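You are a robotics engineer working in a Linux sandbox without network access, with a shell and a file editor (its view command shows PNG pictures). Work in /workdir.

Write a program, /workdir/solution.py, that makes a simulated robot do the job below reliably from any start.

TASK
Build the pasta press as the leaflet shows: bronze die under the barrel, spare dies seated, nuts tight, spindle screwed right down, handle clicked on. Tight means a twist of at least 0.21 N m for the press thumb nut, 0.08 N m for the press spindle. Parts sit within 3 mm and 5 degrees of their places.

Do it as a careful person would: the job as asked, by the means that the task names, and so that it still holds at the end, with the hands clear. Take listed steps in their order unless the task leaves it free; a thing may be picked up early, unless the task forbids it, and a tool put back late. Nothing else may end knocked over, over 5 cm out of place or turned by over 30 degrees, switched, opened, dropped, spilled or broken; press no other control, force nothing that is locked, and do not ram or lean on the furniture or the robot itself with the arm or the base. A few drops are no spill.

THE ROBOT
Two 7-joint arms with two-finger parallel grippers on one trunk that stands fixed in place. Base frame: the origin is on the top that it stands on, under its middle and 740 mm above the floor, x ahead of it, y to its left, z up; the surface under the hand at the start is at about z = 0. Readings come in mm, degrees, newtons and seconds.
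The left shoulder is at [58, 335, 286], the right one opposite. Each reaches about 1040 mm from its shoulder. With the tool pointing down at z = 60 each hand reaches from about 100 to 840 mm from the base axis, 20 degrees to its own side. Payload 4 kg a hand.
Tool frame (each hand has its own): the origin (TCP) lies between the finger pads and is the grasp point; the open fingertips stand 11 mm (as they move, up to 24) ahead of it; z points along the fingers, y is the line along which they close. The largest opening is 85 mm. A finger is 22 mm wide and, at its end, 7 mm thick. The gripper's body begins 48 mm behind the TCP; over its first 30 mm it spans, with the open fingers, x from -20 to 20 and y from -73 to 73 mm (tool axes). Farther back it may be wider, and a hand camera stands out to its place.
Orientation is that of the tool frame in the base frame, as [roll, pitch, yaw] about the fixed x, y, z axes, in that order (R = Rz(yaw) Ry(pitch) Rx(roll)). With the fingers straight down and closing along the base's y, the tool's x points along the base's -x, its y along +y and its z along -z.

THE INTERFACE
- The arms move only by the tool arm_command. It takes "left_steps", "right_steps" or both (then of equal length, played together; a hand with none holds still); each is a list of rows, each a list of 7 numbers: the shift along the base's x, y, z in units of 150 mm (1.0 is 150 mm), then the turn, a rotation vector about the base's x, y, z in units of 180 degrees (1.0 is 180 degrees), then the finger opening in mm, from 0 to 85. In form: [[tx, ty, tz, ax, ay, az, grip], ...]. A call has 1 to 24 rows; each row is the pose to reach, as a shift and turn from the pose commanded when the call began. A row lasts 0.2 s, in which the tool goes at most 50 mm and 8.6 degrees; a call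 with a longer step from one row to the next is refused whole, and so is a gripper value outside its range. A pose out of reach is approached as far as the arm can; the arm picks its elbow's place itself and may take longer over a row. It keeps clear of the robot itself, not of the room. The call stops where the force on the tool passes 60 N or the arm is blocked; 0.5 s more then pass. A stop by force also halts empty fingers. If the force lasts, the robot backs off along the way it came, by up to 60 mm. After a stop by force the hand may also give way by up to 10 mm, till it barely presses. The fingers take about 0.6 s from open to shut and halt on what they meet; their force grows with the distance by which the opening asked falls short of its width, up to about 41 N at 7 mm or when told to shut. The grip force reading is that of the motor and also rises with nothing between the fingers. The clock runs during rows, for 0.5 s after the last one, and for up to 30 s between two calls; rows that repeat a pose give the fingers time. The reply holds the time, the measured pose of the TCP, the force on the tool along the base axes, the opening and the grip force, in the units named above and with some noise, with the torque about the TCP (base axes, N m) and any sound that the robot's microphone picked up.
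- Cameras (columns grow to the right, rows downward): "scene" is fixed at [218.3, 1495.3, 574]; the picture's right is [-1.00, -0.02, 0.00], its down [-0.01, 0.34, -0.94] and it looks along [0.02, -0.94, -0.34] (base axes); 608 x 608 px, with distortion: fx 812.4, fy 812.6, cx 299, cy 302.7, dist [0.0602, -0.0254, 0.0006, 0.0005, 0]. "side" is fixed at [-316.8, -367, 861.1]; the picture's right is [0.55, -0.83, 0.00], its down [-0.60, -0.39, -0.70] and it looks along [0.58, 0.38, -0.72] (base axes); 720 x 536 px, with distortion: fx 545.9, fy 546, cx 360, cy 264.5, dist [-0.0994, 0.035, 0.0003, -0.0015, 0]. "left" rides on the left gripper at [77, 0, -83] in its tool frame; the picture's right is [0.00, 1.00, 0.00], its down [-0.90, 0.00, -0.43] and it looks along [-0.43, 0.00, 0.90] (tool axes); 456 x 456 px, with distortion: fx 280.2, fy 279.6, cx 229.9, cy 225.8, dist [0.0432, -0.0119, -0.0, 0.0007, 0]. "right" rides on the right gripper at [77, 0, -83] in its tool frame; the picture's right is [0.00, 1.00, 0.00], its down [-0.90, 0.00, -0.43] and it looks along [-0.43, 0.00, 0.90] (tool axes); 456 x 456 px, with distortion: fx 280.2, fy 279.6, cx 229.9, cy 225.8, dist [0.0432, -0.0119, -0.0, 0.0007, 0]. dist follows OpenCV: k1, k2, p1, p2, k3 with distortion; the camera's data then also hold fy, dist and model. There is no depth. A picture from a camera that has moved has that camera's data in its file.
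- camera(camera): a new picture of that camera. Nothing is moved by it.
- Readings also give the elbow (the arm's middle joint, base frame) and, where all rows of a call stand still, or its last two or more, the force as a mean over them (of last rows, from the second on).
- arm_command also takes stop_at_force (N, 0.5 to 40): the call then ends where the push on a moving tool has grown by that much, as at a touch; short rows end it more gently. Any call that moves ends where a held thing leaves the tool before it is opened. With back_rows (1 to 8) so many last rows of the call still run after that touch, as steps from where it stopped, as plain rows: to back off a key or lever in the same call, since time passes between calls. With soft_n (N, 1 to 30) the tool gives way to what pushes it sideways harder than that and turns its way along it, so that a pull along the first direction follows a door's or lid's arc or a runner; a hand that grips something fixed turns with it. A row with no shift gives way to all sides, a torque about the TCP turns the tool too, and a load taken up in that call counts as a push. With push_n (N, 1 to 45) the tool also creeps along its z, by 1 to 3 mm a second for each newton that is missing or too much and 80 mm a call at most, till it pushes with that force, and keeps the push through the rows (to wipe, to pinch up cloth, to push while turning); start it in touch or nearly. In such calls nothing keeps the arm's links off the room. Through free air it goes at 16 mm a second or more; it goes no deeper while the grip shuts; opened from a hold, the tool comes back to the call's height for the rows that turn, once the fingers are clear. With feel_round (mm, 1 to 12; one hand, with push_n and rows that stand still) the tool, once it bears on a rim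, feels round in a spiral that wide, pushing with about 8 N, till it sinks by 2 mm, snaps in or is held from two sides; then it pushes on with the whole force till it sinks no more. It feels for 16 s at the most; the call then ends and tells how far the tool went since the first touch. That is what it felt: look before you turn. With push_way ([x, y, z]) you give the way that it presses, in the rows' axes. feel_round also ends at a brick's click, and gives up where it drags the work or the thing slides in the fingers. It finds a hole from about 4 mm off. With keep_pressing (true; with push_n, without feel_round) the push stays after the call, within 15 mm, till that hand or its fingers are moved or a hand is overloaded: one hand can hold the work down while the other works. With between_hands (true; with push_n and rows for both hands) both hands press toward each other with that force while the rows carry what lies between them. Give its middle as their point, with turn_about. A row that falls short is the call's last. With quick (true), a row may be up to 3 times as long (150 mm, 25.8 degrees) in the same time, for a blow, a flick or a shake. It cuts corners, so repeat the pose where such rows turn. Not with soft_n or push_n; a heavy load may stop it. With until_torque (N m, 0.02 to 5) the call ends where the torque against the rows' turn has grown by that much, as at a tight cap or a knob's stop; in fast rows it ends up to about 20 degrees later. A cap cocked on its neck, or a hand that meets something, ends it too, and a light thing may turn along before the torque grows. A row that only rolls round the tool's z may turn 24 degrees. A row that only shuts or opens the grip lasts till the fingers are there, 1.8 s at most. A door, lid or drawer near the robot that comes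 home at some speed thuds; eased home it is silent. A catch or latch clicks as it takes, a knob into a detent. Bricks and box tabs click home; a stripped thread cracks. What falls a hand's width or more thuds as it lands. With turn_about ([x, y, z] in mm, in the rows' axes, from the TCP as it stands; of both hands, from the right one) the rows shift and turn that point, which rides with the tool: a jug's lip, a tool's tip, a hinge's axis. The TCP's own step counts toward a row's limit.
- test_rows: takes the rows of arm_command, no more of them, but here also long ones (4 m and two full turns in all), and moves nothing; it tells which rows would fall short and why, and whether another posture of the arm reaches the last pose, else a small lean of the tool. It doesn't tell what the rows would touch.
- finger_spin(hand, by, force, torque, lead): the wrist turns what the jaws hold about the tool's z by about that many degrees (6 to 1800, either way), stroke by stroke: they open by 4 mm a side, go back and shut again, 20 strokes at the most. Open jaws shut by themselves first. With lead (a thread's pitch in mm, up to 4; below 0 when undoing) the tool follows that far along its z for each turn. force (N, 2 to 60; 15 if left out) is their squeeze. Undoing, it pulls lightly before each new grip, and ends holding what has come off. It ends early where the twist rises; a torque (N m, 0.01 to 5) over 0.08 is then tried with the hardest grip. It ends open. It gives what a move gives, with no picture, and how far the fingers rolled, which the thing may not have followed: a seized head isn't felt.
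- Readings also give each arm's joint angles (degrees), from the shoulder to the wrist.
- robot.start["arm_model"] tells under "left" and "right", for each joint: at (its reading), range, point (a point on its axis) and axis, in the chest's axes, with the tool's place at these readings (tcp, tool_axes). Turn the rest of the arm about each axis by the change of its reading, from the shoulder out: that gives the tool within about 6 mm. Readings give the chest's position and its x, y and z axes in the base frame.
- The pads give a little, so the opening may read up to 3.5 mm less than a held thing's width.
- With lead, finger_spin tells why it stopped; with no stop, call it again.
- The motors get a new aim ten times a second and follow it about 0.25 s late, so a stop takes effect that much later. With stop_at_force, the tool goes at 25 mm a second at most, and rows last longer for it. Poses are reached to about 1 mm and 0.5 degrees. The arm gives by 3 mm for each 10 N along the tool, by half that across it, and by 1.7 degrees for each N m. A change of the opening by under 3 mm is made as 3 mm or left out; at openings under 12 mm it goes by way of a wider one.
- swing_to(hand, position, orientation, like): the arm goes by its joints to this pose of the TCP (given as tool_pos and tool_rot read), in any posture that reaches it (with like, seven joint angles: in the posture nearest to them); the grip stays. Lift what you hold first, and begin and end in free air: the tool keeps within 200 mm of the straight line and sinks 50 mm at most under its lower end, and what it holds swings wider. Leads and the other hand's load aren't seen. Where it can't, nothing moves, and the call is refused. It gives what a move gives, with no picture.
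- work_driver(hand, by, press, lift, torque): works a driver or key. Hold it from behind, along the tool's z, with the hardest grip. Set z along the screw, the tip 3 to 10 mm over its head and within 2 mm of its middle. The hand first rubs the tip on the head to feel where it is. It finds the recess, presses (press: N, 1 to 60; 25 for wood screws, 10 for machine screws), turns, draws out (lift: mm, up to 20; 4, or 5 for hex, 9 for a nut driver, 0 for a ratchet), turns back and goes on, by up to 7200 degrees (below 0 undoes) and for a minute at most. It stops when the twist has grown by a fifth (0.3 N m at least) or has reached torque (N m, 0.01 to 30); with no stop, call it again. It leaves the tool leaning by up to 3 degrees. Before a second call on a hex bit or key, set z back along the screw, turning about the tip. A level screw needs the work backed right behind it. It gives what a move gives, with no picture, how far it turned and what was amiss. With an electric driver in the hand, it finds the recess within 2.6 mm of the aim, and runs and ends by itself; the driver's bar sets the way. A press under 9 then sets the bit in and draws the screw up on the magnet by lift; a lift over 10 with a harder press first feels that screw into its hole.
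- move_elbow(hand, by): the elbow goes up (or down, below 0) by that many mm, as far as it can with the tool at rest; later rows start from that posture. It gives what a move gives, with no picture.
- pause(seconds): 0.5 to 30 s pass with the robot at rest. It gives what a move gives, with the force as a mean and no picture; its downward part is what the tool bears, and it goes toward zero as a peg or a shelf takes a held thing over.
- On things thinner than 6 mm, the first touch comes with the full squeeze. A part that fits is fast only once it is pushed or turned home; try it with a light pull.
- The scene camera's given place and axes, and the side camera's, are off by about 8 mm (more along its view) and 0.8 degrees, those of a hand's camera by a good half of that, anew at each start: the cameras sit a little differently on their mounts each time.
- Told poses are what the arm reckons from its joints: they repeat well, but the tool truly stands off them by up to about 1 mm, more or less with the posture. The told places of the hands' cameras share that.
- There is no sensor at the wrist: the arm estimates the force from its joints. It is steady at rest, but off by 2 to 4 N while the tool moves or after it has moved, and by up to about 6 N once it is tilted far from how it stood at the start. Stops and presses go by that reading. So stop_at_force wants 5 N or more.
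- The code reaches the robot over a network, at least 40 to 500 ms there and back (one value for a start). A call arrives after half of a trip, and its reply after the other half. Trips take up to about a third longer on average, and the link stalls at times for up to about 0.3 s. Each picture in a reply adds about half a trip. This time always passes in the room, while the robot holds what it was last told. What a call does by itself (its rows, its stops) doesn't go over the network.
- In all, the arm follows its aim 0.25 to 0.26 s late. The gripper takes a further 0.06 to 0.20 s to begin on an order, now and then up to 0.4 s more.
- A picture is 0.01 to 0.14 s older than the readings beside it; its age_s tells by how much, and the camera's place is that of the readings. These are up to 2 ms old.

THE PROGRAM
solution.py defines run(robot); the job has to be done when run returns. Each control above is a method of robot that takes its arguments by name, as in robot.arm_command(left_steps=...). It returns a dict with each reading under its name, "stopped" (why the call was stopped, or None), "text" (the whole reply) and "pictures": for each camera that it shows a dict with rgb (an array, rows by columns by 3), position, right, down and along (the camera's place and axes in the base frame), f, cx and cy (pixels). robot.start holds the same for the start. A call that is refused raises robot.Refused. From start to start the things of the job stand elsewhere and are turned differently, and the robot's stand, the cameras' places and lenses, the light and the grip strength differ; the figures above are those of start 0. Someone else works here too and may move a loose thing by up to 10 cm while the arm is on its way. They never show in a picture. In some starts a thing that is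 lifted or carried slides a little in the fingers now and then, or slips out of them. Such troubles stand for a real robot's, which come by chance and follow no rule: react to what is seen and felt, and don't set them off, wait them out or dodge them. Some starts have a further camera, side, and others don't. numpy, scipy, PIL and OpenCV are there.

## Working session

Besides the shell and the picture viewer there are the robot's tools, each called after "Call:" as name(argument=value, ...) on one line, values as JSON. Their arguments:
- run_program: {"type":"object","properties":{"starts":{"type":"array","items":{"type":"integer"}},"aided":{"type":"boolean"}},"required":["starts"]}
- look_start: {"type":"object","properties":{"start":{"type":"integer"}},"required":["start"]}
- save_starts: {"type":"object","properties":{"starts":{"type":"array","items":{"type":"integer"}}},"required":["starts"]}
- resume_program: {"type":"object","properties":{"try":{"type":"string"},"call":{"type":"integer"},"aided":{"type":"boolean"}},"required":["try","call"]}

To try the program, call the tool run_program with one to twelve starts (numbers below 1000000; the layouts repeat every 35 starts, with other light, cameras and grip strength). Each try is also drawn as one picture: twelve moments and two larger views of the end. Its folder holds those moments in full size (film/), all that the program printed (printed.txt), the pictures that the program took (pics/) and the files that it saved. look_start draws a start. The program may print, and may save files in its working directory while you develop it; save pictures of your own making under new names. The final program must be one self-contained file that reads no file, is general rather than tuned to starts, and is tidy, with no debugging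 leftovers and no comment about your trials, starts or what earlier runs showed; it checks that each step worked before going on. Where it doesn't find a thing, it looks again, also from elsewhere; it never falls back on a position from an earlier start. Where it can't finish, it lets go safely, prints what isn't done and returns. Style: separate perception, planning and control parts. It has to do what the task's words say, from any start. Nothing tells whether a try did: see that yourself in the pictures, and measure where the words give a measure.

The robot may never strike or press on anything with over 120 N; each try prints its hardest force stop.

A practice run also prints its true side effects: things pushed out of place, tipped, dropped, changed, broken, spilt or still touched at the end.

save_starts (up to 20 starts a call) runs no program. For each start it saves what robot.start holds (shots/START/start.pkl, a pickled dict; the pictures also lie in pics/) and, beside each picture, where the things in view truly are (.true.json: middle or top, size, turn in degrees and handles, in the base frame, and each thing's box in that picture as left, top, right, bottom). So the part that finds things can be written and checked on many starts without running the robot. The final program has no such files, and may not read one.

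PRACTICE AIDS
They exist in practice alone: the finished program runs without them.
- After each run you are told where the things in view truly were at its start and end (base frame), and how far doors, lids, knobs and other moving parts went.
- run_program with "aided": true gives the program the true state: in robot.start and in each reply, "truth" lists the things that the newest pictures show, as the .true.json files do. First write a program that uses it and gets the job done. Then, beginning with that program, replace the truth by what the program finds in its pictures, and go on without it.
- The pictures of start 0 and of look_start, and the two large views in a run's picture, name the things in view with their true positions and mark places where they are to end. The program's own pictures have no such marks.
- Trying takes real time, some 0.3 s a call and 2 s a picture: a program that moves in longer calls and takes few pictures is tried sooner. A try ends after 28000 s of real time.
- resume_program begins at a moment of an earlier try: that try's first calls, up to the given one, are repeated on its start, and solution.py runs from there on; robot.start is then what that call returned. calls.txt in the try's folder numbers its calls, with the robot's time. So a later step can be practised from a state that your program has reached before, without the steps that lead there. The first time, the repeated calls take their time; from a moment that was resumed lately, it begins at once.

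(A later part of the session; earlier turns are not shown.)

View /workdir/view/b.png

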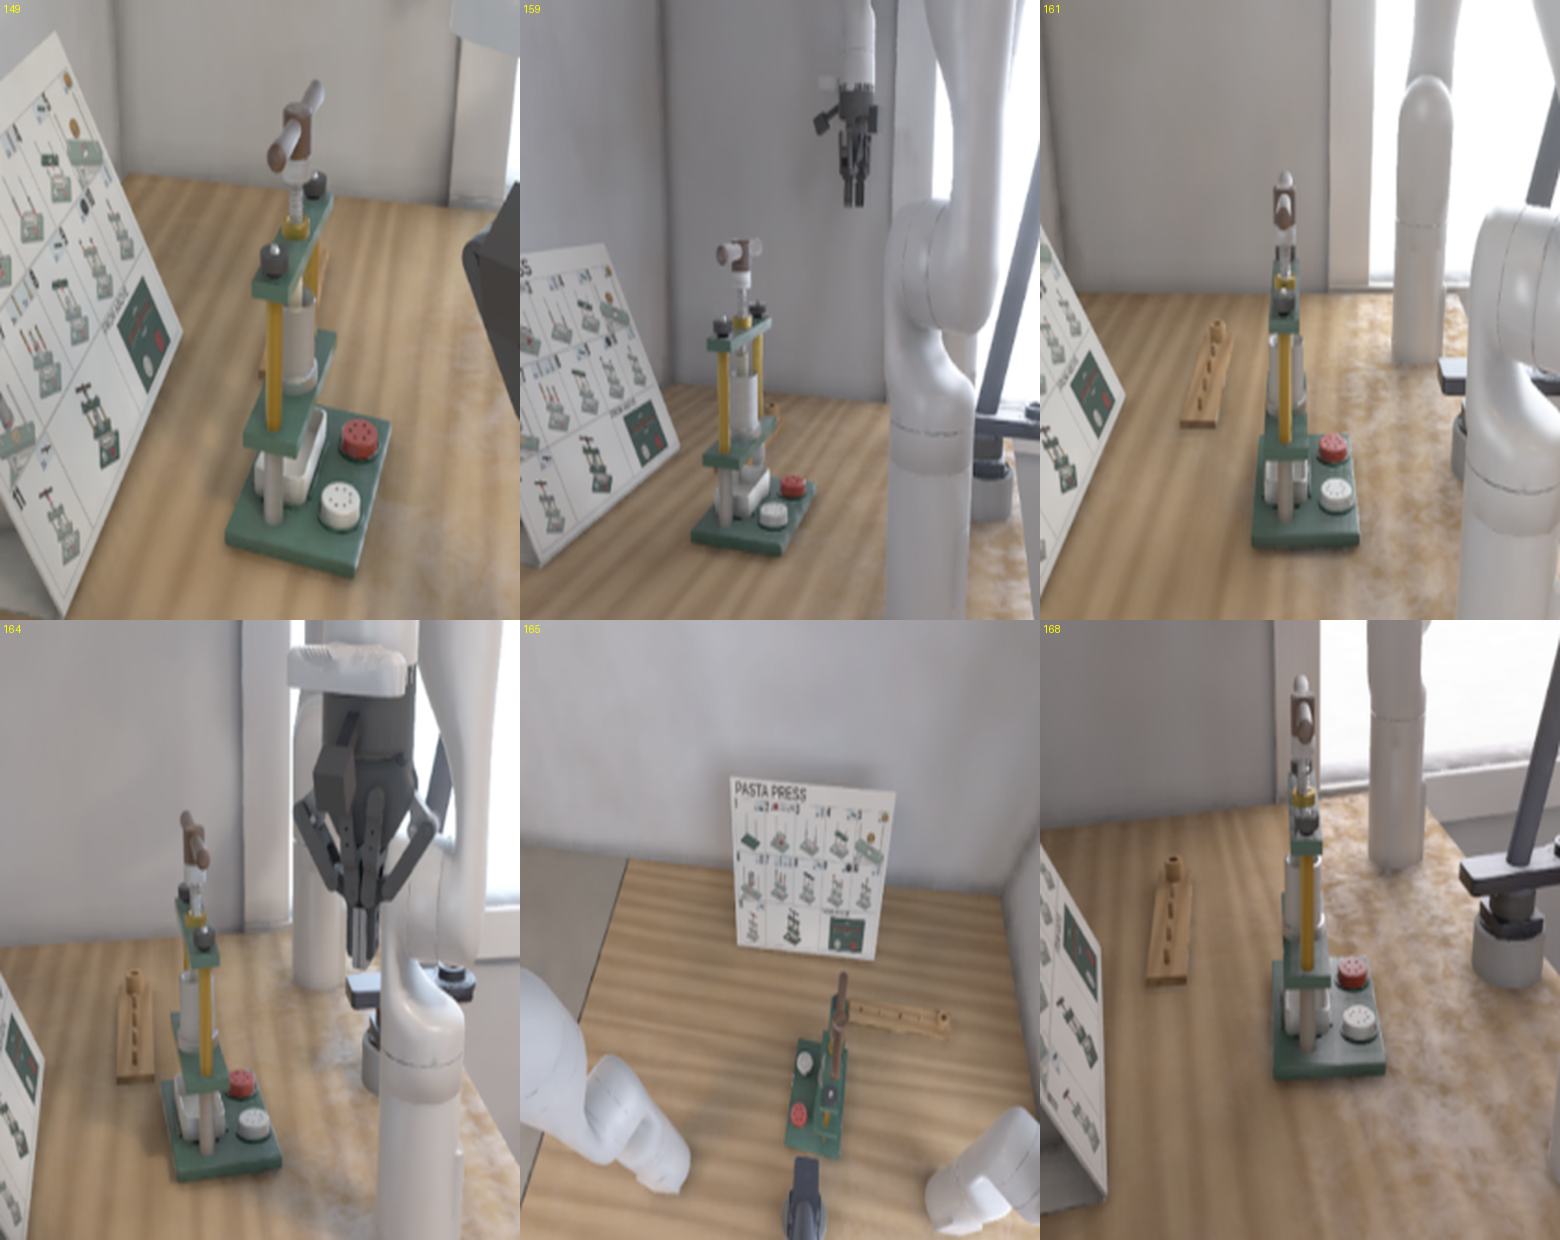

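View /workdir/view/c.png

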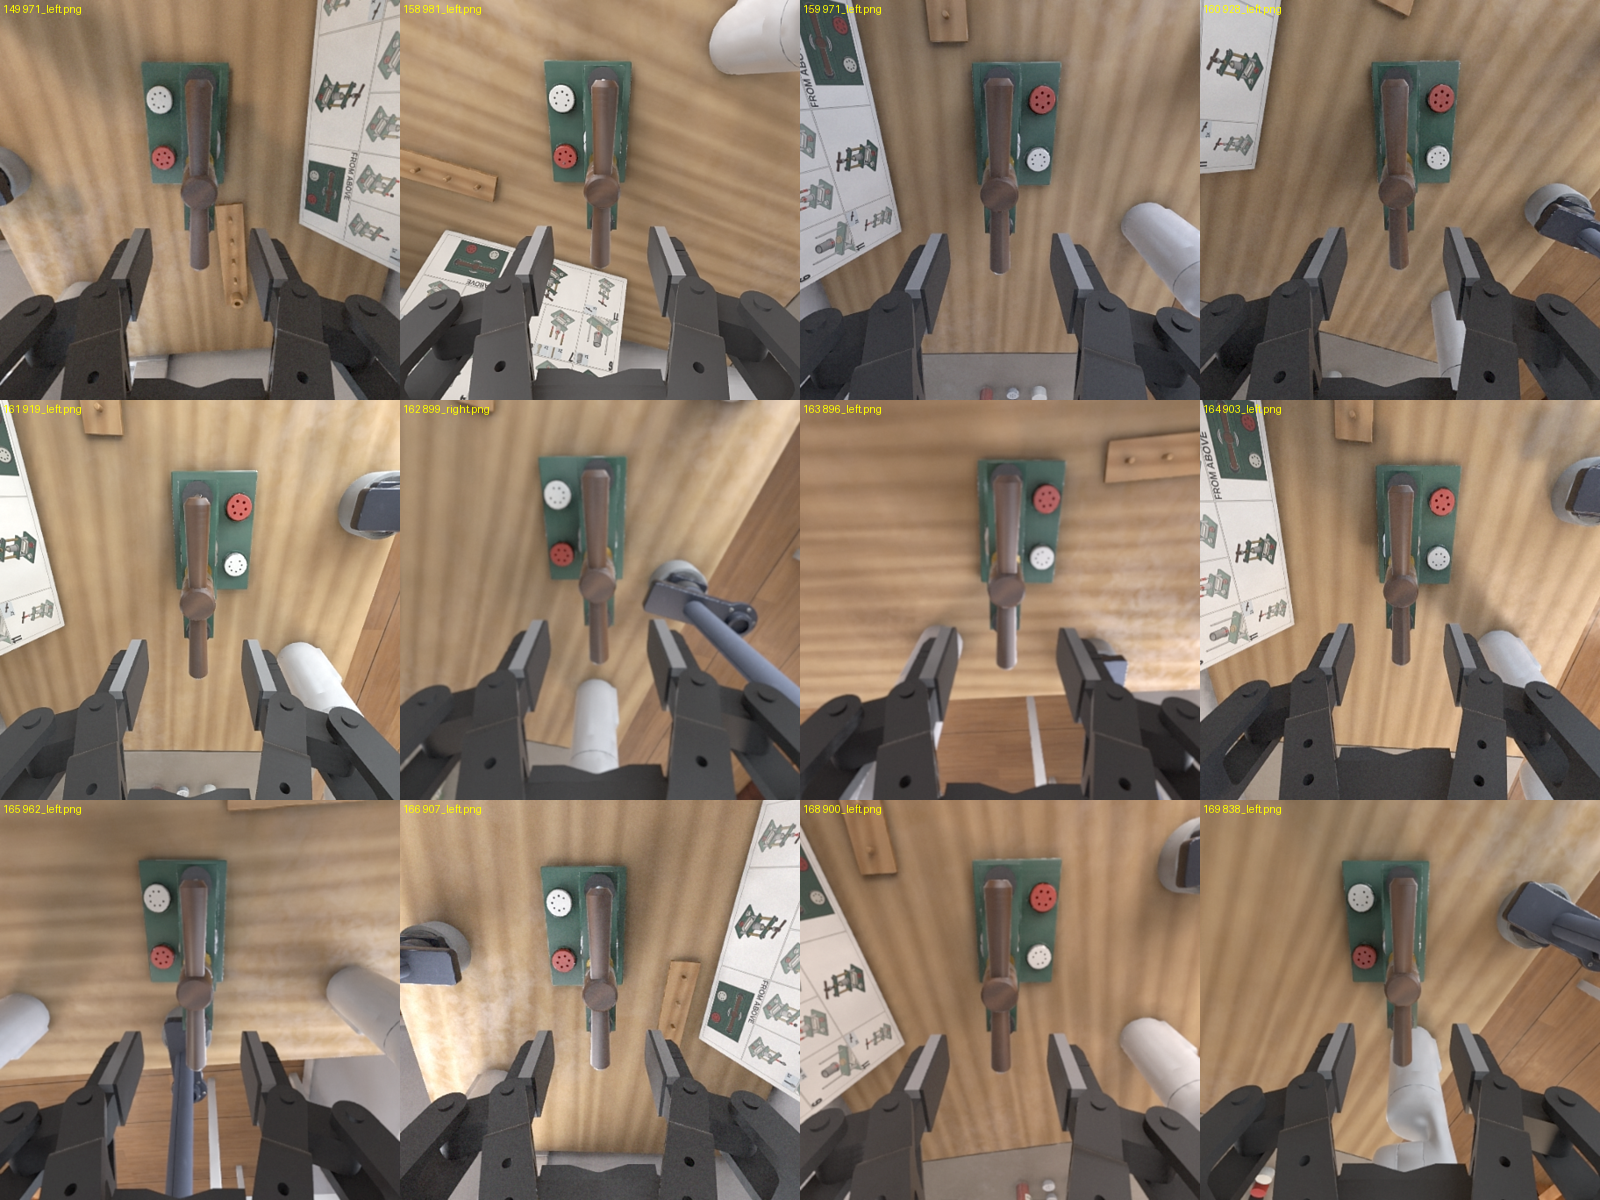

